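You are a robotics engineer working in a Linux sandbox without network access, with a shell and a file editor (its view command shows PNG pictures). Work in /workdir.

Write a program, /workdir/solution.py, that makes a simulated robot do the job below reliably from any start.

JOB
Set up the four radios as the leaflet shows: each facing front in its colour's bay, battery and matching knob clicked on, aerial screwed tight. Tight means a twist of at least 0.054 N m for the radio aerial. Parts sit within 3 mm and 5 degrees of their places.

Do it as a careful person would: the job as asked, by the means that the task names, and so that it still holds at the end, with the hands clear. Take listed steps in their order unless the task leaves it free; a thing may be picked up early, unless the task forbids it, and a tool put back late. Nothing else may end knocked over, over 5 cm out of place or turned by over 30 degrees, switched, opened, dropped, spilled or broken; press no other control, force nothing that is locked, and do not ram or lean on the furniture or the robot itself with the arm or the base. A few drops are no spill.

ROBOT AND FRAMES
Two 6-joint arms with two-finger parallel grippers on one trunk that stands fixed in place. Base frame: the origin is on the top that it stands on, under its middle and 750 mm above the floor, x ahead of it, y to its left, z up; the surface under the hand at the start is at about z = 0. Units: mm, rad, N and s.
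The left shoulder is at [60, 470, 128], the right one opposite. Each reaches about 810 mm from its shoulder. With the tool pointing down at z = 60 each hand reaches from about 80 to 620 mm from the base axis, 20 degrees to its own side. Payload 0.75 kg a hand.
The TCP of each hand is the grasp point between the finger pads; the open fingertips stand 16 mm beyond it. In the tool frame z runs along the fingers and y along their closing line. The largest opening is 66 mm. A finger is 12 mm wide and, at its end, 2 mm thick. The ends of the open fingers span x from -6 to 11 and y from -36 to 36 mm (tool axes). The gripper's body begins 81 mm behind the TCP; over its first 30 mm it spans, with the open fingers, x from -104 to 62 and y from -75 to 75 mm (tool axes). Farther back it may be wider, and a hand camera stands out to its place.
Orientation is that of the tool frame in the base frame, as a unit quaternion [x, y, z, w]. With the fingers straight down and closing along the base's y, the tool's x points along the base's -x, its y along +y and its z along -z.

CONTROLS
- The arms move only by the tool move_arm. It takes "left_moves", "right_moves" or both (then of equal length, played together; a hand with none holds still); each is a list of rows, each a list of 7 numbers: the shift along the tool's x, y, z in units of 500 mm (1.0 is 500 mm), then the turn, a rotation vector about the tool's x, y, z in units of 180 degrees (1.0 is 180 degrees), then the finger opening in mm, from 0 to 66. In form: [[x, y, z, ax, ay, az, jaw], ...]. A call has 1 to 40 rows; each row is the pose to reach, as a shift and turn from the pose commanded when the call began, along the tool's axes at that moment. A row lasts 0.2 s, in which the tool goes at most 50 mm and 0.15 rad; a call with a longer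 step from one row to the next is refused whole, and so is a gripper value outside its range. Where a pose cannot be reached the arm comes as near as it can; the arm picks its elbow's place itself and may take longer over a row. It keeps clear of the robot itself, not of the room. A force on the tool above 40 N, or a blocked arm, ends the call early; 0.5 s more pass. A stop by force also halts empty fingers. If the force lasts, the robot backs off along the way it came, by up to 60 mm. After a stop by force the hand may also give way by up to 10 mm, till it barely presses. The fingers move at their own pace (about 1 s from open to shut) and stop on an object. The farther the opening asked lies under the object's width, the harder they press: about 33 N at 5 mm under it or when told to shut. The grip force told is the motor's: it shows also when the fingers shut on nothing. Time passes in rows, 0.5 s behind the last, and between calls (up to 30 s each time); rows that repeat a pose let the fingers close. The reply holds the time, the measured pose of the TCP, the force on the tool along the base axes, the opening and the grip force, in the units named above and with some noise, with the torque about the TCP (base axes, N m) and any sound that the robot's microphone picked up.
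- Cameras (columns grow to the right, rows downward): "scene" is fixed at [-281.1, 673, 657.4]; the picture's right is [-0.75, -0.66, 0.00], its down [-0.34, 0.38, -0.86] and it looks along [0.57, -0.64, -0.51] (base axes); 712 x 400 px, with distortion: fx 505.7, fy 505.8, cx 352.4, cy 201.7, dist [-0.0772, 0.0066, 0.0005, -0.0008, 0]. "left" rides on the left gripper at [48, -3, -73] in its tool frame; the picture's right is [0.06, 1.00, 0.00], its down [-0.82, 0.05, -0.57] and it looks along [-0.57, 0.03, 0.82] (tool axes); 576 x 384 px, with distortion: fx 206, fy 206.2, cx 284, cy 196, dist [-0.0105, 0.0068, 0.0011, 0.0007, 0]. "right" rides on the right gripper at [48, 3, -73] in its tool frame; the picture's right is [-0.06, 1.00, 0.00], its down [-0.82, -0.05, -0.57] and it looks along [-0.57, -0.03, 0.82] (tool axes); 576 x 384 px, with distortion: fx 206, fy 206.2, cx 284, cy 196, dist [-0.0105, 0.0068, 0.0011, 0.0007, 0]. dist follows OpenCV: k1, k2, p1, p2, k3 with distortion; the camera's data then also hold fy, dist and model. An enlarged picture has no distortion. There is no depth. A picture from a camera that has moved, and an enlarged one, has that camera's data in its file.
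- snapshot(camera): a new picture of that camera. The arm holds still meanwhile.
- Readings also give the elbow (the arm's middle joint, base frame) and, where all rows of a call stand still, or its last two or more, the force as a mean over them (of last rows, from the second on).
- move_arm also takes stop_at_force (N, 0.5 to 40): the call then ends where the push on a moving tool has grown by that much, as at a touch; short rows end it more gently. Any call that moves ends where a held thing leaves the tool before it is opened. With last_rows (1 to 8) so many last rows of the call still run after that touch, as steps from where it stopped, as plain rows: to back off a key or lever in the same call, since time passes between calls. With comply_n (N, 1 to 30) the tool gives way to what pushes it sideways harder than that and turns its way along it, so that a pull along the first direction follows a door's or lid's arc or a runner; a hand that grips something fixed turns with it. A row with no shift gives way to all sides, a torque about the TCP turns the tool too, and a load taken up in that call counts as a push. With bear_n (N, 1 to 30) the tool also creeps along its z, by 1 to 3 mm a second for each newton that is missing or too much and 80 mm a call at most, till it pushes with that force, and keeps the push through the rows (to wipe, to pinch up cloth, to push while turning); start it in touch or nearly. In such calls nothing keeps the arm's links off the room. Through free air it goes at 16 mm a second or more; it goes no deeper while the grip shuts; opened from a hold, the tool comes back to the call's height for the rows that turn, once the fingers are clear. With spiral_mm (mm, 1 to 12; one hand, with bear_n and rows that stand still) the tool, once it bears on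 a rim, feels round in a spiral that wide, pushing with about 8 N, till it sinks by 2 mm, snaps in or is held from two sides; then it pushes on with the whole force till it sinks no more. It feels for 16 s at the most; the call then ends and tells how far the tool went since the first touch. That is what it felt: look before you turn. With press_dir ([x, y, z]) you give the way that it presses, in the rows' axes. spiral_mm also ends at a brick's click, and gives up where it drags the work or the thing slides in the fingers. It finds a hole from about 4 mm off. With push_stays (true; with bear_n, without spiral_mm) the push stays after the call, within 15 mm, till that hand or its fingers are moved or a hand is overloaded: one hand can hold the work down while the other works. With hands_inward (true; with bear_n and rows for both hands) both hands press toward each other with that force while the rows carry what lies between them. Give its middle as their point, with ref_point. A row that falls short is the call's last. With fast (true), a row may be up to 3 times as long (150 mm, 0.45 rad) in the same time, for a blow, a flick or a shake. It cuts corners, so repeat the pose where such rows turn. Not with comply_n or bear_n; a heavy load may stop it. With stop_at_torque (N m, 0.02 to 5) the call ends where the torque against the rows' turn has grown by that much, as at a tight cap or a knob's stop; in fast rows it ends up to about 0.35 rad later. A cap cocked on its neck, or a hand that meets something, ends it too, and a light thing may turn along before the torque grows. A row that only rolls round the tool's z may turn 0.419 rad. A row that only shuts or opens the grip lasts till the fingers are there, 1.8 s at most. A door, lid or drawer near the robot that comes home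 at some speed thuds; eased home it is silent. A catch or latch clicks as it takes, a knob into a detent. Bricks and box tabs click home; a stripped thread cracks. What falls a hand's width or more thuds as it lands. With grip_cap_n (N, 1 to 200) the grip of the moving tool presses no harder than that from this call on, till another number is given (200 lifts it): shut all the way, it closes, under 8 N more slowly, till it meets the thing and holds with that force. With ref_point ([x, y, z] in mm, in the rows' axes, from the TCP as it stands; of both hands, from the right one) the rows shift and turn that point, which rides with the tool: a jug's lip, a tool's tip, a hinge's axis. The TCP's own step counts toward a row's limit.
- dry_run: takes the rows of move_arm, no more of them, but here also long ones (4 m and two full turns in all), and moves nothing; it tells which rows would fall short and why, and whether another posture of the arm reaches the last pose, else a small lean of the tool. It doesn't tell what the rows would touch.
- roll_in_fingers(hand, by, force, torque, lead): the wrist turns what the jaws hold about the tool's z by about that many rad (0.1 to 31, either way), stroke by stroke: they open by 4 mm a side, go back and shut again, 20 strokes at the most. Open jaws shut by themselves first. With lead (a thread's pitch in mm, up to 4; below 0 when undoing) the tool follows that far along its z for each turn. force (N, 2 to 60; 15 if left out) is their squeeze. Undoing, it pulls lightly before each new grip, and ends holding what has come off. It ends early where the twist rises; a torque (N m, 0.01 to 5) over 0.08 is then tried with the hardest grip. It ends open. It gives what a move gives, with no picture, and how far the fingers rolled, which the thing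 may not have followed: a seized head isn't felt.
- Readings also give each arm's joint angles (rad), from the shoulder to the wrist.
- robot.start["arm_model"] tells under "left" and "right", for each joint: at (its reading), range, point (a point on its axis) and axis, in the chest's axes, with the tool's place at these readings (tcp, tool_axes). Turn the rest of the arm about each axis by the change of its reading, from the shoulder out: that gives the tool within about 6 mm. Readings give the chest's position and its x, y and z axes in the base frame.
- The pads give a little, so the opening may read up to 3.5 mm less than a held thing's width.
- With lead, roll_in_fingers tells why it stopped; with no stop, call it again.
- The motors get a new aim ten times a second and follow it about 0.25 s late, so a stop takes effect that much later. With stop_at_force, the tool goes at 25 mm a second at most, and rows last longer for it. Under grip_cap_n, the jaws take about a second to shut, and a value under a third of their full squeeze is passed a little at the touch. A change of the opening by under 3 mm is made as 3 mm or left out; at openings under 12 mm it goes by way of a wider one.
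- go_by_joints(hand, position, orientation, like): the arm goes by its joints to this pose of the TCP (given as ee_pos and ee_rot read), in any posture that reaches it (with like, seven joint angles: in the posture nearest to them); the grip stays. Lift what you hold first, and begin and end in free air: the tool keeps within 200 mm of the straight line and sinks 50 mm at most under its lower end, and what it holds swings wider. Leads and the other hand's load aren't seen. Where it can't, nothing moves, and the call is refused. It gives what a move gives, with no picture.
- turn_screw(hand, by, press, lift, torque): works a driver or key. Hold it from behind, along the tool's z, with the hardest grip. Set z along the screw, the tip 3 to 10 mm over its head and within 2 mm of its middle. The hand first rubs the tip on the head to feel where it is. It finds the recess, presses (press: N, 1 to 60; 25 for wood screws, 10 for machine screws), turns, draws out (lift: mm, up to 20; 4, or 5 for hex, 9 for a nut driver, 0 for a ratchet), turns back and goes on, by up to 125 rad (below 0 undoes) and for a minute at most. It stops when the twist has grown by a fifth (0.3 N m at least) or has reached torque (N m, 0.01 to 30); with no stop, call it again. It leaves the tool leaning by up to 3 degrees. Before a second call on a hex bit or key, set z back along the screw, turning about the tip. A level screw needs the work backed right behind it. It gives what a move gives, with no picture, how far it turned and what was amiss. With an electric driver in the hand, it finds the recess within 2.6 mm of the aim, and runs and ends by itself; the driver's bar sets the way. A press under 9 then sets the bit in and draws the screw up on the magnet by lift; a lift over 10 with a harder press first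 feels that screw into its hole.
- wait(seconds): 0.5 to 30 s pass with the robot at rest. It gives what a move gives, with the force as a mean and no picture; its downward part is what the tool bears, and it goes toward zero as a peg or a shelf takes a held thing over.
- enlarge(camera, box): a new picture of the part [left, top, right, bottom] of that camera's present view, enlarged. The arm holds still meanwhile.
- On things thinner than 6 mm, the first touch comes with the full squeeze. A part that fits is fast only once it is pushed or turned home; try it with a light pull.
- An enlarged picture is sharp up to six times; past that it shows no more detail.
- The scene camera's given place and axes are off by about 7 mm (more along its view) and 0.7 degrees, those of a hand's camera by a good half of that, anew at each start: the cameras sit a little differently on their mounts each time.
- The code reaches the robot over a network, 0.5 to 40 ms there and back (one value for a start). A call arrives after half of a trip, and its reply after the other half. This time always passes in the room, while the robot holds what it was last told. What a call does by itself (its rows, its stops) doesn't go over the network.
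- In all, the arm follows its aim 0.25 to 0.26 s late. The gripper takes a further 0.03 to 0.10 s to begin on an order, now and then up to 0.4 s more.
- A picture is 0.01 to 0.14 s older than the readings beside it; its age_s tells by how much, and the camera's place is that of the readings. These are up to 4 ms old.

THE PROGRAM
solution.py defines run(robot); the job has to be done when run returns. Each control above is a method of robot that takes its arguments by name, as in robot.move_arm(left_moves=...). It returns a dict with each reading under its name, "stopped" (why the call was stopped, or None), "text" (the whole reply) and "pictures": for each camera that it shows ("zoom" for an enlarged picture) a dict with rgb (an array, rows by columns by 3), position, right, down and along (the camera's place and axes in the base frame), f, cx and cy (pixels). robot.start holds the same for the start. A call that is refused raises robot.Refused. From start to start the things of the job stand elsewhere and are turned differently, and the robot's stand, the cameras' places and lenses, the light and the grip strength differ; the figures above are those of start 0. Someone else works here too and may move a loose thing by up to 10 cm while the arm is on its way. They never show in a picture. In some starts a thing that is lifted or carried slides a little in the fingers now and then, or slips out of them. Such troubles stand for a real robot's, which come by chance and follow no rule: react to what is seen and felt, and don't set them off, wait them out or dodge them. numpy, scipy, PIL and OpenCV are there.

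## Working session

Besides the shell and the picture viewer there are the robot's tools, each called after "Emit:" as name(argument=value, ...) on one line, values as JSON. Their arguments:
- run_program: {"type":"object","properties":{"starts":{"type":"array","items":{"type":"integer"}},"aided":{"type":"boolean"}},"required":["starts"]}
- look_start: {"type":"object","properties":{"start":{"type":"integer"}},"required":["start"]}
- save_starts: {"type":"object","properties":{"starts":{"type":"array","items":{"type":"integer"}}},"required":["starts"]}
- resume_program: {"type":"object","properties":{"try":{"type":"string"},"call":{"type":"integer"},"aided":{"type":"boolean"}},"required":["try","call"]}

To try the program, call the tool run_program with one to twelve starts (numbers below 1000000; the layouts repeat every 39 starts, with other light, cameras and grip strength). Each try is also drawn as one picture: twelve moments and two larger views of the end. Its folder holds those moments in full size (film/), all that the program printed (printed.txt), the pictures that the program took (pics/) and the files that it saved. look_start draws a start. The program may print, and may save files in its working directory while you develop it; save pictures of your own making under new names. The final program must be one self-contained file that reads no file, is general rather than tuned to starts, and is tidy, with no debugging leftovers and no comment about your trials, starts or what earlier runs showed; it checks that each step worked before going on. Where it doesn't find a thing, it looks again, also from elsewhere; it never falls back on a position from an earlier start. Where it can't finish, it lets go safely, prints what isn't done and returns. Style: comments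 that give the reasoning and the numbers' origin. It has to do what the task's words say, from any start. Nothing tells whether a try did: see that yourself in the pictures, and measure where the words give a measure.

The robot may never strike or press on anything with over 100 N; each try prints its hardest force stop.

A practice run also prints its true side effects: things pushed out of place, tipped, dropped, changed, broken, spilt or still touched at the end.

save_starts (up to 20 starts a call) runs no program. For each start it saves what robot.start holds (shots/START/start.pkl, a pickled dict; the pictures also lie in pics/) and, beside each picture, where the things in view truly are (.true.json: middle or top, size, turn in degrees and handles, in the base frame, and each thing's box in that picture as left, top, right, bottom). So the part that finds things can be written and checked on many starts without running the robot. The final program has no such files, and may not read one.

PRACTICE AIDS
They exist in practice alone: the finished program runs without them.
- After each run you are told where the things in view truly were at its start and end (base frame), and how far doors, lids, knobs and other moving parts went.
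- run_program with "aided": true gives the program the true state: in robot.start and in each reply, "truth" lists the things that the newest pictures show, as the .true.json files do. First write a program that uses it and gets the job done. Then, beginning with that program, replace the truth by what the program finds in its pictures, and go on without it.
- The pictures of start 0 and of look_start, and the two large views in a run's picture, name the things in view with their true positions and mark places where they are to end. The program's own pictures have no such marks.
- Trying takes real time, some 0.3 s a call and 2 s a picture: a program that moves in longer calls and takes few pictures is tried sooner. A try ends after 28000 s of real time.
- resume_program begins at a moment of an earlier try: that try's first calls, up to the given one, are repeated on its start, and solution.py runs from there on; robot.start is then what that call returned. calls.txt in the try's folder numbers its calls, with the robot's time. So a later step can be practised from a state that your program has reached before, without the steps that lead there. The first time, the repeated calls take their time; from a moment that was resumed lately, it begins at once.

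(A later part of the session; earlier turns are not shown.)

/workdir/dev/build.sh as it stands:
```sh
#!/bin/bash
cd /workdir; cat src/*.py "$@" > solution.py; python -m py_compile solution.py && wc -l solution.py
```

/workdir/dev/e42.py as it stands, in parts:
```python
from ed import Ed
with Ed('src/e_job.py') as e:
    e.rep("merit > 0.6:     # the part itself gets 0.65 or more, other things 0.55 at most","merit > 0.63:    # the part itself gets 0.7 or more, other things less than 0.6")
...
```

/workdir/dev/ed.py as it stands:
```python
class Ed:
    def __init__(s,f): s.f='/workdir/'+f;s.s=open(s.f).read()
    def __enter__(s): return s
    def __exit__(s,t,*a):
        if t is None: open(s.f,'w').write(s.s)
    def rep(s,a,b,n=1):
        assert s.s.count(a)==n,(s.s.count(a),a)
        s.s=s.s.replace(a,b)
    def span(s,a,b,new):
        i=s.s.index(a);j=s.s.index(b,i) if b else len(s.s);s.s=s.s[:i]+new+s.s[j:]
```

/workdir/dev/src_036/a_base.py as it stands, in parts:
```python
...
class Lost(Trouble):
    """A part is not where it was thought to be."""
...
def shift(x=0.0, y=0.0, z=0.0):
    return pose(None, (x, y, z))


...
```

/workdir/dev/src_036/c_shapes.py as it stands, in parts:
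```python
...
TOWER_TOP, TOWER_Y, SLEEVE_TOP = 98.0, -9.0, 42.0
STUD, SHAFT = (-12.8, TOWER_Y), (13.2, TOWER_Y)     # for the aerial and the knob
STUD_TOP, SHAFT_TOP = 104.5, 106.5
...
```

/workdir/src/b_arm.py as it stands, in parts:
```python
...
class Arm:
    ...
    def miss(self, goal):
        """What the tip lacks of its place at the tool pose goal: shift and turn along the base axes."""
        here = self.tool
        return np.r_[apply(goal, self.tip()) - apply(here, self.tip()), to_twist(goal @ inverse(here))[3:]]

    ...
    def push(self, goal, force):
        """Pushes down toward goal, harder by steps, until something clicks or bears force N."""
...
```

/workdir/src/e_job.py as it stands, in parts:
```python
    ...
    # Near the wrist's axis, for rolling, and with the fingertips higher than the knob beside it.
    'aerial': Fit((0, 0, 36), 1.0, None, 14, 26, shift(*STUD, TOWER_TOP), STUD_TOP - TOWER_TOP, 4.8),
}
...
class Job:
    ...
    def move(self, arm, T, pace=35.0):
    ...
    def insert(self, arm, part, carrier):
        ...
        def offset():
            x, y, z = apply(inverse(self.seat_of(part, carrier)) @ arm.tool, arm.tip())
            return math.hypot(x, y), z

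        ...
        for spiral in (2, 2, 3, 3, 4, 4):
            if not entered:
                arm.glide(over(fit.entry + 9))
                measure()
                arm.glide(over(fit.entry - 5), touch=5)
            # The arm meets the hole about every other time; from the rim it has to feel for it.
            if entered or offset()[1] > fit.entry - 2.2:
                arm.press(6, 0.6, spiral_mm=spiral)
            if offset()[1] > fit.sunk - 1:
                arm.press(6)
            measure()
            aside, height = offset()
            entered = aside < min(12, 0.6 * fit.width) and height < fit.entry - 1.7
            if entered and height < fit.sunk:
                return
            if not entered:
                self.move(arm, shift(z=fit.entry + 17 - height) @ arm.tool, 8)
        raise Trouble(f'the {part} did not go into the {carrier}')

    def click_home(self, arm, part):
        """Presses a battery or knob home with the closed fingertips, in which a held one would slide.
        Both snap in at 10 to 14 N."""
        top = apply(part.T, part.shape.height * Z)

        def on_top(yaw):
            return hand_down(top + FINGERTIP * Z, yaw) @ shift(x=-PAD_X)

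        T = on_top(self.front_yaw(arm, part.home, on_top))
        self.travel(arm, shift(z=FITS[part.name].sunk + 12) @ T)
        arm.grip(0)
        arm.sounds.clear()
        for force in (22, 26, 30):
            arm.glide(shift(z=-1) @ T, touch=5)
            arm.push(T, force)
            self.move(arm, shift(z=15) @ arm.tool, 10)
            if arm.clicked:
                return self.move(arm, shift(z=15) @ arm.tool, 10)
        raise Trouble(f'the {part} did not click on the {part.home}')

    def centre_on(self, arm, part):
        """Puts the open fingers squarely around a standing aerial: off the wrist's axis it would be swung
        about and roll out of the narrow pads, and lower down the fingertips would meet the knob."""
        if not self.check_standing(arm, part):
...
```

```bash
cd /workdir/dev; python - <<'EOF'
from ed import Ed
with Ed('src/e_job.py') as e:
    e.rep("shift(*STUD, TOWER_TOP), STUD_TOP - TOWER_TOP, 4.8),","shift(*STUD, TOWER_TOP), STUD_TOP - TOWER_TOP, 6.0),")
    e.rep("""            if offset()[1] > fit.sunk - 1:
""","""            if offset()[1] > fit.sunk - 2.2:
""")
    e.rep("""            entered = aside < min(12, 0.6 * fit.width) and height < fit.entry - 1.7
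""","""            entered = aside < min(12, 0.6 * fit.width) and height < max(fit.entry - 1.7, fit.sunk)
""")
EOF
cd ..; cat src/c_shapes.py; sed -n 1,140p src/d_vision.py
```

```text
# ---------------------------------------------------------------- the parts' shapes

class Shape:
    """A part in its own frame (origin under its middle, front toward -y): solids, which hide things
    and must not be hit, and short pieces of edge, which are looked for in pictures."""

    def __init__(self, tint=None, is_round=False, spacing=2.5):
        self.tint, self.is_round, self.spacing = tint, is_round, spacing
        self.boxes, self.rods = [], []
        self.edges = np.zeros((0, 14))      # centre, direction, the two faces' normals, rounding, side
        self.hulls = []                     # each solid's corners
        self.telltale = None

    def add_edge(self, centres, direction, normal1, normal2, rounding, side=0):
        count = len(centres)
        columns = [np.broadcast_to(v, (count, 3)) for v in (centres, direction, normal1, normal2)]
        columns += [np.broadcast_to(v, count) for v in (rounding, side)]
        self.edges = np.r_[self.edges, np.column_stack(columns)]

    def steps(self, start, end):
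        return np.linspace(start, end, max(3, int(np.linalg.norm(np.subtract(end, start)) / self.spacing)))

    def box(self, low, high, rounding, open_end=0):
        """open_end -1 or 1: the bottom or top runs into another solid and shows no edge."""
        low, high = np.array(low, float), np.array(high, float)
        self.boxes.append((low, high, rounding))
        self.hulls.append(np.array(list(itertools.product(*zip(low, high)))))
        middle, half = (low + high) / 2, (high - low) / 2 - rounding
        for a, b, c in ((X, Y, Z), (Y, Z, X), (Z, X, Y)):
            for n1, n2 in itertools.product((b, -b), (c, -c)):
                if open_end == 0 or (n1 + n2)[2] != open_end:
                    corner, along = middle + (n1 + n2) * half, a * (half - 1)
                    self.add_edge(self.steps(corner - along, corner + along), a, n1, n2, rounding)
        return self

    def rod(self, x, y, heights, radii, rounding, rims):
        """An upright, slightly tapered cylinder; rims tells which of bottom (-1) and top (1) show."""
        self.rods.append((np.array([x, y]), heights, radii, rounding))
        self.hulls.append(np.array([(x, y, z) + turn(Z * angle * DEG) @ X * radius
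                                    for z, radius in zip(heights, radii) for angle in range(0, 360, 45)]))
        angles = np.linspace(0, 2 * math.pi, int(5 * max(radii)), endpoint=False)
        out = np.c_[np.cos(angles), np.sin(angles), 0 * angles]
        for end, z, radius in zip((-1, 1), heights, radii):
            if end in rims:
                self.add_edge((x, y, z - end * rounding) + out * (radius - rounding), np.cross(Z, out),
                              out, end * Z, rounding)
        axis = self.steps((x, y, heights[0] + rounding + 0.5), (x, y, heights[1] - rounding - 0.5))
        for side in (-1, 1):
            self.add_edge(axis, Z, 0 * Z, 0 * Z, np.interp(axis[:, 2], heights, radii), side)
        return self

    def mark(self, left, right, front, back, z):
        """A rectangle on a top face: a label, or the rim of a hole."""
        corners = np.array([(left, front, z), (right, front, z), (right, back, z), (left, back, z)], float)
        for a, b in zip(corners, np.roll(corners, -1, 0)):
            along = unit(b - a)
            self.add_edge(self.steps(a + along, b - along), along, Z, Z, 0.0)
        return self

    def dark_patch(self, middle, first, second):
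        """A patch with something dark in it, which tells that face from the opposite one."""
        self.telltale = middle + lattice(1, 0.1, first, second), unit(np.cross(first, second))
        return self

    def outline(self, eye):
        """The edges as seen from eye: points, directions, outward normals, and which are silhouette.
        A rounded edge shows where the line of sight grazes it, or along its middle between two lit faces."""
        centre, along, n1, n2 = (self.edges[:, k:k + 3] for k in (0, 3, 6, 9))
        radius, side = self.edges[:, 12], self.edges[:, 13]
        sight = eye - centre
        sight -= along * np.sum(sight * along, 1)[:, None]
        lit1, lit2 = np.sum(sight * n1, 1) > radius, np.sum(sight * n2, 1) > radius
        aside = np.cross(along, unit(sight))
        aside *= np.where(side != 0, side, np.sign(np.sum(aside * (n1 + n2), 1)))[:, None]
        near = np.minimum(radius / np.maximum(np.linalg.norm(sight, axis=1), 1e-6), 1)[:, None]
        silhouette = ~(lit1 & lit2)
        out = np.where(silhouette[:, None], near * unit(sight) + np.sqrt(1 - near ** 2) * aside, unit(n1 + n2))
        seen = lit1 | lit2 | ((side != 0) & (near[:, 0] < 0.8))
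        return (centre + radius[:, None] * out)[seen], along[seen], out[seen], silhouette[seen]

    def hides(self, points, eye, margin=0.0):
        """Which lines from points to eye pass through the solids, grown by margin."""
        way = eye - points
        way = np.where(np.abs(way) < 1e-9, 1e-9, way)
        first, hidden = 0.3 / np.linalg.norm(way, axis=1), np.zeros(len(points), bool)
        for low, high, rounding in self.boxes:
            inset = 0.6 + 0.3 * rounding - margin
            a, b = (low + inset - points) / way, (high - inset - points) / way
            hidden |= np.maximum(np.minimum(a, b).max(1), first) < np.minimum(np.maximum(a, b).min(1), 1)
        for centre, heights, radii, rounding in self.rods:
            inset = 0.6 + 0.3 * rounding - margin
            off, flat = points[:, :2] - centre, np.sum(way[:, :2] ** 2, 1)
            middle = -np.sum(off * way[:, :2], 1) / flat
            half = np.sqrt(np.maximum(middle ** 2 - (np.sum(off ** 2, 1) - (min(radii) - inset) ** 2) / flat, 0))
            a, b = ((z - points[:, 2]) / way[:, 2] for z in (heights[0] + inset, heights[1] - inset))
            enter = np.maximum.reduce([middle - half, np.minimum(a, b), first])
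            hidden |= enter < np.minimum(np.minimum(middle + half, np.maximum(a, b)), 1)
        return hidden

    def distance(self, points):
        """From each point to the nearest solid."""
        gaps = [np.maximum(low - points, points - high) for low, high, _ in self.boxes]
        gaps += [np.c_[np.linalg.norm(points[:, :2] - centre, axis=1) - max(radii),
                       np.maximum(heights[0] - points[:, 2], points[:, 2] - heights[1])]
                 for centre, heights, radii, _ in self.rods]
        return np.min([np.linalg.norm(np.maximum(g, 0), axis=1) + np.minimum(g.max(1), 0) for g in gaps], 0)

    @property
    def height(self):
        return max(hull[:, 2].max() for hull in self.hulls)

    @property
    def middle(self):
        return self.height / 2 * Z

    def resting(self, R):
        """The pose, turned by R, with its middle over the origin and its lowest corner at height 0."""
        T = pose(R, -R @ self.middle)
        return shift(z=-apply(T, np.concatenate(self.hulls))[:, 2].min()) @ T


# All sizes were measured by fitting these shapes to enlarged pictures of the parts.
COLOURS = ('red', 'yellow', 'green', 'blue')    # the labels, from left to right as on the leaflet
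BAY_X = (-117.0, -39.0, 39.0, 117.0)
BAY_Y, BAY_FLOOR, CHARGER_TOP, LABEL_Y = 14.0, 12.0, 34.0, -31.0
BOARD_TOP = 9.0
TOWER_TOP, TOWER_Y, SLEEVE_TOP = 98.0, -9.0, 42.0
STUD, SHAFT = (-12.8, TOWER_Y), (13.2, TOWER_Y)     # for the aerial and the knob
STUD_TOP, SHAFT_TOP = 104.5, 106.5

CHARGER = Shape(spacing=4.0).box((-160, -50, 0), (160, 50, CHARGER_TOP), 0.0, open_end=-1)
for x_bay in BAY_X:
    CHARGER.mark(x_bay - 26, x_bay + 26, LABEL_Y - 11, LABEL_Y + 11, CHARGER_TOP + 0.2)

RADIO = (Shape().box((-28, -20, 0), (28, 20, SLEEVE_TOP), 0.7)
         .box((-24, -19.8, SLEEVE_TOP - 4), (24, 1.7, TOWER_TOP), 2.0, open_end=-1)
         .rod(*STUD, (TOWER_TOP, STUD_TOP), (3, 3), 0.6, rims=(1,))
         .rod(*SHAFT, (TOWER_TOP, SHAFT_TOP), (3, 3), 0.6, rims=(1,)))
BATTERY = (Shape('grey').box((-26, -8.5, 35.5), (26, 8.5, 92), 1.8)
           .box((-24, -8.5, 0), (24, 5, 38.5), 1.0, open_end=1)
           .dark_patch((0, 8.5, 66), 13 * Z, 17 * X))       # the lettering on its back
KNOB = (Shape(is_round=True, spacing=1.5).rod(0, 0, (0, 17), (8.5, 8.0), 0.8, rims=(-1, 1))
        .dark_patch((0, 0, 0), 4.5 * Y, 4.5 * X))           # the hole for the shaft
AERIAL = (Shape('black', is_round=True, spacing=1.5).rod(0, 0, (0, 30), (7, 7), 0.5, rims=(-1,))
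          .rod(0, 0, (36, 62), (5.4, 4.8), 1.9, rims=(1,)))
BOARD = Shape().box((-120, -110, 0), (120, 110, BOARD_TOP), 1.5)
# On a board, each battery's holder lies so from an aerial's ring; the battery's contacts face the rings.
RING_X, RING_Y, HOLDER_HEIGHT = (-89.0, 31.0), -72.0, 13.5
HOLDERS = (('aerial', AERIAL, (0.0, 0.0)), ('battery', BATTERY, (29.0, 74.0)))
SOCKETS = Shape()
for x_ring in RING_X:
    SOCKETS.rod(x_ring, RING_Y, (0, BOARD_TOP + HOLDER_HEIGHT), (12, 12), 0.0, rims=())
    SOCKETS.box((x_ring, RING_Y + 61, 0), (x_ring + 58, RING_Y + 84, BOARD_TOP + HOLDER_HEIGHT), 0.0)
# What the hands have to keep away from besides: the feet of the arms and of the mast, the mast, which
# leans back by 19 degrees, and the leaflet, which leans away by 30 from where the work area ends.
TABLE = np.array([(-50, -490), (435, 490)])
MAST = Shape(spacing=100).rod(0, 0, (0, 600), (25, 25), 0.0, rims=())
FEET = Shape().rod(0, 0, (0, 105), (50, 50), 0.0, rims=())
for y_foot in (-470, 470):
    FEET.rod(60, y_foot, (0, 12), (104, 104), 0.0, rims=()).rod(60, y_foot, (0, 160), (68, 68), 0.0, rims=())
LEAFLET = Shape(spacing=100).box((0, -500, 0), (100, 500, 280), 0.0)


class Part:
    """A thing in the room. While it is held, in_hand is its pose in the tool frame."""

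    def __init__(self, name, shape, colour=None, T=None):
        self.name, self.shape, self.colour, self.T = name, shape, colour, T
        self.tint = colour or shape.tint
        self.in_hand = None
        self.buried = 0.0       # so much of its foot is hidden in a holder
        self.home = None        # once it is fitted: the part that carries it
        self.turned = 0.0       # an aerial's way down its thread
        self.tried = []         # arms and tool attitudes with which it could not be taken where it lies
        self.is_done = False

    @property
    def middle(self):
        return apply(self.T, self.shape.middle)

    def __str__(self):
        return f'{self.colour} {self.name}' if self.colour else self.name


# ---------------------------------------------------------------- pictures

def finger_corners(width):
    """One finger's corners in the tool frame, at its tip and well back, on the side of +y."""
    y = width / 2
    return np.array([(-2.4, y, 16), (7.6, y, 16), (-2.4, y + 2, 16), (7.6, y + 2, 16),
                     (-16, y, -65), (28, y, -65), (-16, y + 32, -65), (30, y + 32, -65)])


class View:
    """A hand camera's picture, with the joint readings at which it was taken."""

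    def __init__(self, arm, picture):
        self.arm, self.width = arm, arm.width
        self.q = arm.chain.solve(camera_pose(picture) @ inverse(arm.mount), arm.q)
        self.focal = np.array([picture['f'], picture.get('fy', picture['f'])])
        self.centre = np.array([picture['cx'], picture['cy']])
        self.dist = picture.get('dist')
        image = cv2.GaussianBlur(picture['rgb'].astype(np.float32), (0, 0), 0.7)
        self.size = np.array(image.shape[1::-1])
        if arm.white is None:
            arm.white = self.table_colour(image)
        self.image = image / arm.white      # the table reads 1 in each channel, whatever the light
        self.tints = {}
        self.update()

    @staticmethod
    def table_colour(image):
        """In an overview, the table is the brighter of the nearly colourless things above the fingers."""
        pixels = image[:len(image) // 3].reshape(-1, 3)
        pixels = pixels[pixels.min(1) >= min(0.78, np.quantile(pixels.min(1) / (pixels.max(1) + 1), 0.8))
                        * (pixels.max(1) + 1)]
        light = pixels.sum(1)
        return np.median(pixels[light >= 0.8 * np.quantile(light, 0.9)], 0).astype(np.float32)

    def update(self):
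        """Takes over the arm's present calibration."""
        self.tool = self.arm.tool_at(self.q)
        self.T = self.tool @ self.arm.eye()
        mask = np.zeros(self.image.shape[:2], np.uint8)
        for side in (-1, 1):
            corners = apply(inverse(self.arm.eye()), finger_corners(self.width) * (1, side, 1))
            cv2.fillConvexPoly(mask, cv2.convexHull(self.project(corners).astype(np.int32)), 1)
        self.fingers = cv2.dilate(mask, np.ones((3 + 2 * int(self.focal[0] / 150),) * 2, np.uint8))

    def project(self, points):
        """From the camera frame to pixels."""
        xy = points[..., :2] / np.maximum(points[..., 2:], 1.0)
        if self.dist is not None:
            k1, k2, p1, p2 = self.dist[:4]
            r2 = np.minimum(np.sum(xy * xy, -1, keepdims=True), 4.0)
            xy = xy * (1 + k1 * r2 + k2 * r2 * r2 + 2 * (xy @ (p2, p1))[..., None]) + r2 * (p2, p1)
        return self.centre + self.focal * xy

    def pixels(self, points):
        return self.project(apply(inverse(self.T), points))

    def on_level(self, pixel, z):
        """Where the line of sight through a pixel meets that height (the slight distortion left out)."""
        ray = self.T[:3, :3] @ np.r_[(pixel - self.centre) / self.focal, 1]
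        return self.T[:3, 3] + ray * (z - self.T[2, 3]) / min(ray[2], -0.01)

    def shows(self, pixels, in_front=False):
        """Which pixels lie in the picture and clear of the fingers, or are known to be in front of them."""
        inside = np.all((pixels > 3) & (pixels < self.size - 4), -1)
        u, v = np.moveaxis(np.clip(pixels, 0, self.size - 1).astype(int), -1, 0)
        return inside & ((self.fingers[v, u] == 0) | in_front)

    @staticmethod
    def sample(image, pixels):
        pixels = np.ascontiguousarray(pixels, np.float32)
        return cv2.remap(image, pixels, None, cv2.INTER_LINEAR, borderMode=cv2.BORDER_REPLICATE)

    def tint(self, name):
        """How well each pixel fits a colour, from 0 to 1. Yellow needs a high saturation to part it
        from the boards' wood, whose hue is near."""
        if name not in self.tints:
            hue, saturation, value = cv2.split(cv2.cvtColor(self.image, cv2.COLOR_RGB2HSV))
            if name == 'black':
                fit = (0.42 - value) / 0.12
            elif name == 'grey':
                fit = np.minimum((0.26 - saturation) / 0.1, (value - 0.3) / 0.1)
            else:
                middle, spread, least = {'red': (2, 18, 0.35), 'yellow': (50, 14, 0.58), 'green': (135, 45, 0.25),
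                                         'blue': (222, 30, 0.33), 'wood': (33, 14, 0.18)}[name]
                off = np.abs((hue - middle + 180) % 360 - 180)
                fit = np.minimum.reduce([(spread - off) / 5, (saturation - least) / 0.1, (value - 0.15) / 0.08])
            self.tints[name] = np.clip(fit, 0, 1).astype(np.float32)
        return self.tints[name]

    def outline(self, part, T, others):
        """The edges of part, standing at T, that this picture should show, in the part's frame."""
        eye = apply(inverse(T), self.T[:3, 3])
        points, along, out, silhouette = part.shape.outline(eye)
        world = apply(T, points)
        # Nothing between the fingers is hidden by them, but black shows only against the gap, and only in outline.
        black = part.tint == 'black'
        between = np.abs(apply(inverse(self.tool), world)[:, 1]) < self.width / 2 + (-0.5 if black else 2)
        keep = self.shows(self.pixels(world), between) & (points[:, 2] >= part.buried - 0.5) & (silhouette | (not black))
        keep[keep] = ~part.shape.hides(points[keep], eye)
        for other in others:
            if other is not part and keep.any():
                back = inverse(other.T if other.in_hand is None else self.tool @ other.in_hand)
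                keep[keep] = ~other.shape.hides(apply(back, world[keep]), apply(back, self.T[:3, 3]), 0.5)
        return points[keep], along[keep], out[keep], silhouette[keep]

    def edges_near(self, pixels, normals, reach, dark=False):
        """For each pixel the offset along its normal to the likeliest edge, and that edge's contrast.
        For a dark thing, only edges count that get lighter along the normal."""
        offsets = np.arange(-reach - 1.5, reach + 1.51, 0.5)
        lines = pixels[:, None] + offsets[:, None] * normals[:, None]
        sideways = normals[:, None, ::-1] * (1, -1)
        profile = sum(self.sample(self.image, lines + k * sideways) for k in (-1.5, 0, 1.5)) / 3
        slope = profile[:, 2:] - profile[:, :-2]
        slope = np.linalg.norm(np.maximum(slope, 0) if dark else slope, axis=2)
        before, peak, after = slope[:, :-2], slope[:, 1:-1], slope[:, 2:]
        offsets = offsets[2:-2]
        merit = np.where((peak >= before) & (peak > after), np.sqrt(peak) * np.exp(-0.5 * (offsets / reach) ** 2), 0)
        best = np.arange(len(merit)), merit.argmax(1)
        between = (before[best] - after[best]) / np.minimum(before[best] - 2 * peak[best] + after[best], -1e-9)
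        return offsets[best[1]] + np.clip(between, -1, 1) / 4, np.where(merit[best] > 0, peak[best], 0)


def normals_in_picture(view, to_camera, points, along, out=None):
    """The pixels of edge points and the edges' normals there, on the side of `out` if that is given."""
    pixels = view.project(apply(to_camera, points))
    normals = unit(view.project(apply(to_camera, points + 0.2 * along)) - pixels)[:, ::-1] * (-1, 1)
    if out is not None:
        normals[np.sum(normals * (view.project(apply(to_camera, points + out)) - pixels), 1) < 0] *= -1
    return pixels, normals


def spread(across, up, tilt, yaw):
    """Uncertainty of a part's pose, in mm and degrees."""
    return np.array([across, across, up, tilt * DEG, tilt * DEG, yaw * DEG])


class Sighting:
    """A part's pose fitted to the edges in one picture, starting from a guess that is good to within
```

```bash
cd /workdir; sed -n 140,510p src/d_vision.py
```

```text
    """A part's pose fitted to the edges in one picture, starting from a guess that is good to within
    the first of reaches (mm). The fit is held toward `expected` by the uncertainty `doubt`."""

    def __init__(self, view, part, guess, doubt, others=(), reaches=(2.0, 1.2, 0.8, 0.5, 0.5), expected=None):
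        self.view, self.part, self.T = view, part, guess
        self.support, self.count = 0.0, 0
        expected = guess if expected is None else expected
        for reach in reaches:
            points, along, out, silhouette = view.outline(part, self.T, others)
            if len(points) < 12:
                self.support = 0.0
                return
            to_camera = inverse(view.T) @ self.T
            pixels, normals = normals_in_picture(view, to_camera, points, along, out)
            scale = view.focal[0] / np.median(apply(to_camera, points)[:, 2])       # pixels per mm
            offsets, contrast = view.edges_near(pixels, normals, max(2.0, reach * scale), part.tint == 'black')
            slopes = np.stack([np.sum((view.project(apply(to_camera, points + 0.01 * axis)) - pixels) * normals, 1)
                               for axis in (X, Y, Z)], 1) / 0.01
            J = np.c_[slopes, np.cross(points, slopes)]
            # An edge is good to a fraction of a pixel plus what the shapes lack; one that is faint,
            # or a crease in a rounded surface, counts for less.
            noise = (0.7 + 0.3 * scale) * np.where(silhouette | (part.shape is CHARGER), 1.0, 2.0)
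            trust = np.clip((contrast - 0.015) / 0.04, 0, 1) / noise ** 2
            off, step = to_twist(inverse(expected) @ self.T), np.zeros(6)
            for _ in range(4):
                weights = trust / (1 + ((offsets - J @ step) / max(0.6, reach * scale / 2.5)) ** 2)
                H = J.T @ (J * weights[:, None])
                step = np.linalg.solve(H + np.diag(doubt ** -2.0), J.T @ (weights * offsets) - off / doubt ** 2)
            self.T = self.T @ from_twist(step)
            rest = offsets - J @ step
            self.support = np.mean((np.abs(rest) < max(0.9, 0.45 * scale)) & (contrast > 0.025))
        self.count = len(points)
        self.in_camera = inverse(view.T) @ self.T
        # What this picture alone says of the pose, as six equations, none trusted beyond 0.2 mm or 0.1 degrees.
        floor = spread(0.2, 0.2, 0.1, 0.1)
        u, s, v = np.linalg.svd(J * floor * np.sqrt(weights)[:, None], full_matrices=False)
        self.rows = (s / np.hypot(1, s))[:, None] * v / floor
        self.rest = u.T @ (rest * np.sqrt(weights)) / np.hypot(1, s)

    def misfit(self, in_camera):
        return self.rows @ to_twist(inverse(self.in_camera) @ in_camera) - self.rest


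def scan(views, part, T, slides, others=()):
    """Slides the part's outline over a lattice of shifts. Gives the best score and pose; the score is
    near 1 if the outline lies on edges, with the part's colour inside and not outside."""
    step = np.linalg.norm(slides[1] - slides[0])
    total, weight = np.zeros(len(slides)), 1e-6
    for view in views:
        points, along, out, silhouette = view.outline(part, T, others)
        eye = apply(inverse(T), view.T[:3, 3])
        # A view that shows little of the outline says little, or a part could be "found" behind any other.
        whole, _, _, rim = part.shape.outline(eye)
        share = min(1.0, 1.4 * silhouette.sum() / np.sum(rim & (whole[:, 2] >= part.buried - 0.5)))
        silhouette &= ~part.shape.hides(eye + 3 * (points + 2 * out - eye), eye)    # not against itself
        pick = np.linspace(0, len(points) - 1, min(len(points), 110)).astype(int)
        if silhouette[pick].sum() < 6:
            continue
        points, along, out, silhouette = points[pick], along[pick], out[pick], silhouette[pick]
        to_camera = inverse(view.T) @ T
        _, normals = normals_in_picture(view, to_camera, points, along, out)
        gap = max(1.5, step * view.focal[0] / np.median(apply(to_camera, points)[:, 2]))
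        slid = view.pixels(apply(T, points) + slides[:, None])
        inner, outer = slid - gap * normals, slid + gap * normals
        contrast = np.linalg.norm(view.sample(view.image, inner) - view.sample(view.image, outer), axis=2)
        tint = view.tint(part.tint)
        border = (view.sample(tint, inner) * (1 - 0.7 * view.sample(tint, outer)))[:, silhouette]
        total += share * (0.4 * np.minimum(contrast / 0.2, 1).mean(1) + 0.6 * border.mean(1))
        weight += share
    best = total.argmax()
    return total[best] / max(weight, 0.35 * len(views)), shift(*slides[best]) @ T


def ground_grid(middle, reach, level):
    """Points 3 mm apart, up to reach from middle along x and y."""
    line = np.arange(-reach, reach, 3.0)
    return np.stack(np.meshgrid(middle[0] + line, middle[1] + line, [level], indexing='ij'), -1)[:, :, 0]


def tint_map(views, tint, grid, probes):
    """For each grid point, how well the views show that colour at the probes' offsets from it."""
    total, seen = 0.0, 0.0
    for view, probe in itertools.product(views, probes):
        pixels = view.pixels(grid + probe)
        shown = view.shows(pixels)
        total, seen = total + shown * view.sample(view.tint(tint), pixels), seen + shown
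    return total / (seen + 0.3)


def likely_spots(views, part, grid, count):
    """Up to count grid points where all views show the part's colour along an upright line and
    something else around it."""
    height, radius = part.shape.height, 16 if part.shape.is_round else 42
    core = tint_map(views, part.tint, grid, [f * height * Z for f in (0.45, 0.65, 0.85)])
    ring = tint_map(views, part.tint, grid, [turn(Z * a * DEG) @ (radius, 0, 0.65 * height) for a in range(0, 360, 60)])
    merit = cv2.GaussianBlur(core - 0.8 * ring, (0, 0), radius / 16)
    spots = []
    while len(spots) < count and merit.max() > 0.2:
        spots.append(grid[np.unravel_index(merit.argmax(), merit.shape)])
        merit[np.linalg.norm(grid - spots[-1], axis=2) < 0.7 * radius] = 0
    return spots


def search(views, part, spots, others=(), yaws=range(0, 360, 15)):
    """The best standing pose of the part near each spot, with its score, best first."""
    found = []
    for spot in spots:
        if part.shape.is_round:
            _, T = scan(views, part, shift(*spot), lattice(9, 1.5), others)
            found.append(scan(views, part, T, lattice(2, 1), others))
            continue
        rough = [scan(views, part, upright(*spot, yaw * DEG), lattice(15, 3), others) for yaw in yaws]
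        rough.sort(key=lambda hit: -hit[0])
        found.append(max((scan(views, part, T @ upright(0, 0, 0, yaw * DEG), lattice(3, 1), others)
                          for _, T in rough[:4] for yaw in (-8, -4, 0, 4, 8)), key=lambda hit: hit[0]))
    return sorted(found, key=lambda hit: -hit[0])


class EdgeMap:
    """Where a view has edges, by direction and spread over reach mm, so that very many poses can be
    tried quickly. What the fingers and the known parts cover is left out."""

    DIRECTIONS = 12

    def __init__(self, view, part, others, reach):
        self.view = view
        covered = view.fingers.copy()
        for other in others:
            for hull in other.shape.hulls if other is not part and other.tint else ():
                seen = apply(inverse(view.T) @ other.T, hull)
                if seen[:, 2].min() > 20:
                    cv2.fillConvexPoly(covered, cv2.convexHull(view.project(seen).astype(np.int32)), 1)
        covered[[0, -1]] = covered[:, [0, -1]] = 1
        self.open = cv2.dilate(covered, np.ones((3, 3), np.uint8)) == 0
        # A battery hardly stands out from the table, so a step of 0.075 in brightness counts in full.
        gx, gy = (cv2.Sobel(view.image, -1, *order, scale=1 / 4) for order in ((1, 0), (0, 1)))
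        cos2, sin2 = (cv2.GaussianBlur(np.sum(g, 2), (0, 0), 0.8) for g in (gx * gx - gy * gy, 2 * gx * gy))
        strength = self.open * np.clip((np.hypot(cos2, sin2) ** 0.5 - 0.025) / 0.05, 0, 1)
        radius = max(1, round(reach * view.focal[0] / view.T[2, 3]))
        disc = cv2.getStructuringElement(cv2.MORPH_ELLIPSE, (2 * radius + 1,) * 2)

        def widened(image):
            return cv2.GaussianBlur(cv2.dilate(image.astype(np.float32), disc), (0, 0), radius / 2) * self.open

        self.edges = np.array([widened(strength * np.maximum(np.cos(np.arctan2(sin2, cos2) - angle), 0) ** 4)
                               for angle in np.arange(self.DIRECTIONS) * 2 * math.pi / self.DIRECTIONS])
        self.inside = widened(view.tint(part.tint))
        self.outside = widened(1 - view.tint(part.tint) * (part.tint != 'grey'))


def sweep(maps, part, T, slides):
    """Like scan, for a part in any attitude and on edge maps: the best score and pose."""
    shape, found, shown = part.shape, 0.0, 0.0
    core = np.concatenate([hull.mean(0) + 0.6 * (hull[::len(hull) // 8] - hull.mean(0)) for hull in shape.hulls[:2]])
    for edge_map in maps:
        view = edge_map.view
        eye = apply(inverse(T), view.T[:3, 3])
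        points, along, out, silhouette = shape.outline(eye)
        pick = np.flatnonzero(~shape.hides(points, eye) & (silhouette | (part.tint == 'grey')))
        pick = pick[np.linspace(0, len(pick) - 1, 48).astype(int)]
        _, normals = normals_in_picture(view, inverse(view.T) @ T, points[pick], along[pick])
        direction = np.round(np.arctan2(*normals.T[::-1]) / math.pi * EdgeMap.DIRECTIONS).astype(int) % EdgeMap.DIRECTIONS
        values, counts = [], []
        for probes, image, layer in ((points[pick], edge_map.edges, (direction,)), (core, edge_map.inside, ()),
                                     ((points + 3 * out)[pick[::3]], edge_map.outside, ())):
            pixels = np.clip(view.pixels(apply(T, probes) + slides[:, None]) + 0.5, 0, view.size - 1).astype(int)
            where = pixels[..., 1], pixels[..., 0]
            values.append(image[layer + where].mean(1))
            counts.append(edge_map.open[where].mean(1))
        found, shown = found + np.array(values), shown + np.array(counts)
    score = np.prod(found / (shown + 0.15), 0)
    return score.max(), shift(*slides[score.argmax()]) @ T


def attitudes(part):
    """For each way in which a part may come to rest, its poses all round, over the origin."""
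    tips = {'radio': (90 * X, -90 * X, 90 * Y, -90 * Y),
            'battery': (30 * X, -30 * X, 55 * X, -55 * X, 90 * X, 90 * Y, 110 * Y, 70 * Y)}.get(part.name, (90 * X,))
    return [[upright(0, 0, 0, yaw * DEG) @ part.shape.resting(turn(tip * DEG))
             for yaw in (range(0, 360, 15) if tip.any() or not part.shape.is_round else (0,))] for tip in (0 * X, *tips)]


def fit_pose(views, part, T, others):
    """Fits a pose that is good to some millimetres to several views at once. Gives its merit and the
    pose: the share of its edges that were found, and more or less for a dark patch seen or missed."""
    doubt = spread(5, 5, 8, 8)
    for reach in (5, 4, 3, 2, 1.5, 1):
        sightings = [s for s in (Sighting(view, part, T, doubt, others, (reach,)) for view in views) if s.count]
        errors, step = [s.misfit(inverse(s.view.T) @ T) for s in sightings], np.zeros(6)
        for _ in range(5):      # a view that has caught on something else loses its say
            H, pull = np.diag(doubt ** -2.0), np.zeros(6)
            for s, error in zip(sightings, errors):
                weight = 1 / (1 + np.sum((error + s.rows @ step) ** 2) / 20)
                H, pull = H + weight * s.rows.T @ s.rows, pull - weight * s.rows.T @ error
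            step = np.linalg.solve(H, pull)
        T = T @ from_twist(step)
    sightings = [Sighting(view, part, T, spread(0.5, 0.5, 0.5, 0.5), others, (1.5, 1, 0.7)) for view in views]
    whole = sum(len(part.shape.outline(apply(inverse(T), view.T[:3, 3]))[0]) for view in views)
    support = sum(s.support * s.count for s in sightings) / max(sum(s.count for s in sightings), 0.35 * whole)
    signs = []
    for sighting in sightings if part.shape.telltale else ():
        (points, normal), view = part.shape.telltale, sighting.view
        pixels = view.pixels(apply(sighting.T, points))
        if unit(apply(inverse(T), view.T[:3, 3]) - points.mean(0)) @ normal > 0.2 and view.shows(pixels).all():
            light = view.sample(view.image, pixels[None]).max(2)
            signs.append(0.1 if np.quantile(light, 0.06) < 0.62 * np.median(light) else -0.1)
    return support + max(signs, default=0.0), T


def all_round(part, step=18):
    """Rotations step degrees apart, from upright to past level. The rest follow by half a turn."""
    for tip in range(0, 120, step):
        for bearing in np.linspace(0, 360, max(1, round(360 * math.sin(tip * DEG) / step)), endpoint=False):
            for spin in range(0, {'radio': 360, 'battery': 180}.get(part.name, 1), step):
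                yield turn(Z * bearing * DEG) @ turn(X * tip * DEG) @ turn(Z * (spin - bearing) * DEG)


def identify(views, part, place, level, others, possible):
    """The best possible pose of the part near that place, on or a little over that level, and its merit.
    A fallen part may lean on anything, so every attitude is tried, from coarse to fine."""
    shape, step = part.shape, {'knob': 4, 'aerial': 5}.get(part.name, 8)
    coarse, fine = ([EdgeMap(view, part, others, reach) for view in views] for reach in (0.6 * step, 2.0))
    corners = np.concatenate(shape.hulls)

    def turned(T, vector):
        return T @ shift(*shape.middle) @ pose(turn(vector)) @ shift(*-shape.middle)

    def ranked(hits):
        return sorted((hit for hit in hits if possible(hit[1])), key=lambda hit: -hit[0])

    slides = np.concatenate([lattice(3 * step, step) + z * Z for z in range(0, int(level) + 17, step)])
    starts = []
    for _, T in ranked(sweep(coarse, part, shift(*place[:2]) @ shape.resting(R), slides) for R in all_round(part)):
        if len(starts) < 12 and all(np.abs(apply(T - other, corners)).max() > 2.2 * step for other in starts):
            starts.append(T)
    slides, hits = np.concatenate([lattice(3, 3) + z * Z for z in (-3, 0, 3)]), []
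    for T in starts:
        for angle in (8 * DEG, 8 * DEG, 4 * DEG):
            score, T = max((sweep(fine, part, turned(T, angle * axis), slides) for axis in (0 * X, X, -X, Y, -Y, Z, -Z)),
                           key=lambda hit: hit[0])
        hits.append((score, T))
    fits = ranked(fit_pose(views, part, T, others) for _, T in ranked(hits)[:5])
    if not fits:
        return 0.0, None
    # The outlines are nearly the same after a slide along the part, or half a turn about any of its axes.
    fits = ranked(fits + [fit_pose(views, part, fits[0][1] @ shift(z=z), others) for z in (-7, 7)])
    fits = ranked(fits + [fit_pose(views, part, turned(fits[0][1], math.pi * axis), others) for axis in (X, Y, Z)])
    merit, T = fits[0]
    return (merit + sweep(fine, part, T, np.zeros((1, 3)))[0]) / 2, T


def board_outline(views, near):
    """A board's pose but for a half turn: its rectangle has wood just inside and, unlike a wooden
    floor, none just outside. None if there is no such place."""
    grid = ground_grid(near, 240, 0.0)
    wood = tint_map(views, 'wood', grid, [BOARD_TOP * Z]).astype(np.float32)
    cells, hits = ground_grid((0, 0), 180, 0.0), []
    for yaw in np.arange(0, 180, 2) * DEG:
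        beyond = np.max(np.abs(cells @ turn(Z * yaw))[..., :2] - BOARD.boxes[0][1][:2], -1)
        kernel = -np.sign(beyond) * (np.abs(beyond) < 10)
        merit = cv2.filter2D(wood, -1, kernel / np.sum(kernel > 0), borderType=cv2.BORDER_CONSTANT)
        hits.append((merit.max(), upright(*grid[np.unravel_index(merit.argmax(), merit.shape)], yaw)))
    score, T = max(hits, key=lambda hit: hit[0])
    return T if score > 0.3 else None


def charger_from_labels(view):
    """The charger's pose as this view sees it, from two or more of its labels; None without them.
    Good to some millimetres even before the arm is calibrated."""
    blobs = []
    for colour, x in zip(COLOURS, BAY_X):
        mask = (view.tint(colour) > 0.5).astype(np.uint8)
        for contour in cv2.findContours(mask, cv2.RETR_EXTERNAL, cv2.CHAIN_APPROX_NONE)[0]:
            if len(contour) < 30 or not view.shows(contour[:, 0]).all():
                continue
            flat = np.array([view.on_level(p, CHARGER_TOP)[:2] for p in contour[::2, 0]], np.float32)
            middle, sides, _ = cv2.minAreaRect(flat)
            if 40 < max(sides) < 66 and 15 < min(sides) < 30 and cv2.contourArea(flat) > 0.75 * np.prod(sides):
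                blobs.append((x, np.array(middle)))
    best = []
    for (x1, p1), (x2, p2) in itertools.combinations(blobs, 2):
        if x1 != x2 and abs(np.linalg.norm((p2 - p1) / (x2 - x1)) - 1) < 0.2:
            row = [(x, p) for x, p in blobs if np.linalg.norm(p1 + (x - x1) * (p2 - p1) / (x2 - x1) - p) < 14]
            if len(row) > len(best):
                best = row
    if not best:
        return None
    (x1, p1), (x2, p2) = best[0], best[-1]
    guess = upright(*p1, 0, math.atan2(*(p2 - p1)[::-1])) @ shift(-x1, -LABEL_Y)
    labels = np.array([(x, LABEL_Y, CHARGER_TOP) for x, _ in best])
    pixels = view.pixels([(*p, CHARGER_TOP) for _, p in best])
    loose = spread(30, 10, 2, 10) if not view.arm.cal[:6].any() else spread(30, 3, 0.6, 10)

    def misfit(v):
        return np.r_[(view.pixels(apply(guess @ from_twist(v * loose), labels)) - pixels).ravel() / 0.5, v]

    return guess @ from_twist(least_squares(misfit, np.zeros(6)).x * loose)


def calibrate_mount(arm, views):
    """Finds how the camera sits on the hand from three edges of each finger: the tip, the far inner
    edge and the near outer edge."""
    lines = []
    for view in views:
        y = view.width / 2
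        ends = [((-1.6, y, 16), (6.8, y, 16)), ((-2.7, y, 14), (-7.2, y, -14)), ((8.1, y + 2.4, 14), (15.1, y + 11.3, -14))]
        points = np.concatenate([np.linspace(a, b, 14) for a, b in ends])
        along = np.repeat([unit(np.subtract(b, a)) for a, b in ends], 14, 0)
        lines.append((np.r_[points, points * (1, -1, 1)], np.r_[along, along * (1, -1, 1)]))

    def contrast(move):
        total = 0.0
        for view, (points, along) in zip(views, lines):
            pixels, normals = normals_in_picture(view, inverse(arm.mount @ shift(*move)), points, along)
            inner, outer = (view.sample(view.tint('black'), pixels[None] + k * normals) for k in (-5, 5))
            total += np.abs(inner - outer).sum()
        return total

    mount = np.zeros(6)
    for radius, step in ((12, 2.0), (2, 0.7)):
        line = np.arange(-radius, radius + 0.01, step)
        mount[:3] = max((mount[:3] + move for move in itertools.product(line, repeat=3)), key=contrast)
    for reach in (8, 5, 3, 3):
        targets = []
        for view, (points, along) in zip(views, lines):
            pixels, normals = normals_in_picture(view, inverse(arm.mount @ from_twist(mount)), points, along)
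            offsets, strength = view.edges_near(pixels, normals, reach)
            targets.append((pixels + offsets[:, None] * normals, normals * (strength > 0.03)[:, None]))

        def misfit(v):
            back = inverse(arm.mount @ from_twist(v))
            return np.concatenate([np.sum((view.project(apply(back, points)) - pixels) * normals, 1)
                                   for view, (points, _), (pixels, normals) in zip(views, lines, targets)]
                                  + [v / Arm.SPREAD[12:18]])

        mount = least_squares(misfit, mount, loss='soft_l1', x_scale=Arm.SPREAD[12:18]).x
    arm.cal[12:18] = mount
    arm.mount_misfit = misfit
    return np.median(np.abs(misfit(mount)))


def calibrate(arm, sightings, movable):
    """Fits the arm's calibration, and the places of the movable parts, to all its sightings."""
    count = len(arm.cal)
    views = {s.view for s in sightings}
    scales = np.r_[Arm.SPREAD, np.tile([30, 30, 10 * DEG], len(movable))]

    def places(v):
        moved = {part: part.T @ upright(x, y, 0, yaw) for part, (x, y, yaw) in zip(movable, v[count:].reshape(-1, 3))}
        return {s.part: moved.get(s.part, s.part.T) for s in sightings}

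    def misfit(scaled):
        v = scaled * scales
        cameras = {view: inverse(arm.tool_at(view.q, v[:count]) @ arm.eye(v[:count])) for view in views}
        at = places(v)
        errors = [s.misfit(cameras[s.view] @ at[s.part]) for s in sightings]
        # A sighting that is far off, as of a part that was moved since, loses its say.
        errors = [e * (1 + e @ e / 20) ** -0.4 for e in errors]
        fingers = arm.mount_misfit(v[12:18])
        return np.concatenate(errors + [0.5 * fingers / (1 + fingers ** 2) ** 0.25, scaled])

    start = np.r_[arm.cal, np.zeros(3 * len(movable))] / scales
    v = least_squares(misfit, start, max_nfev=15, ftol=1e-3, diff_step=1e-5).x * scales
    arm.cal = v[:count]
    for part, T in places(v).items():
        part.T = T
    for view in views:
        view.update()
```

```bash
cd /workdir/dev; python - <<'EOF'
from ed import Ed
with Ed('src/e_job.py') as e:
    e.rep("""            arm.push(T, force)
            self.move(arm, shift(z=15) @ arm.tool, 10)
            if arm.clicked:
                return self.move(arm, shift(z=15) @ arm.tool, 10)
""","""            arm.push(T, force)
            is_gone = arm.miss(T)[2] > 5.5      # the fingertips have met nothing
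            self.move(arm, shift(z=15) @ arm.tool, 10)
            if arm.clicked:
                return self.move(arm, shift(z=15) @ arm.tool, 10)
            if is_gone:
                part.home = None
                raise Lost(part)
""")
EOF
cd ..; dev/build.sh dev/hook.py; df -h /workdir | tail -1; du -sh runs
```

```text
2185 solution.py
/dev/vda        252G   15G   67G  19% /
14G	runs
```

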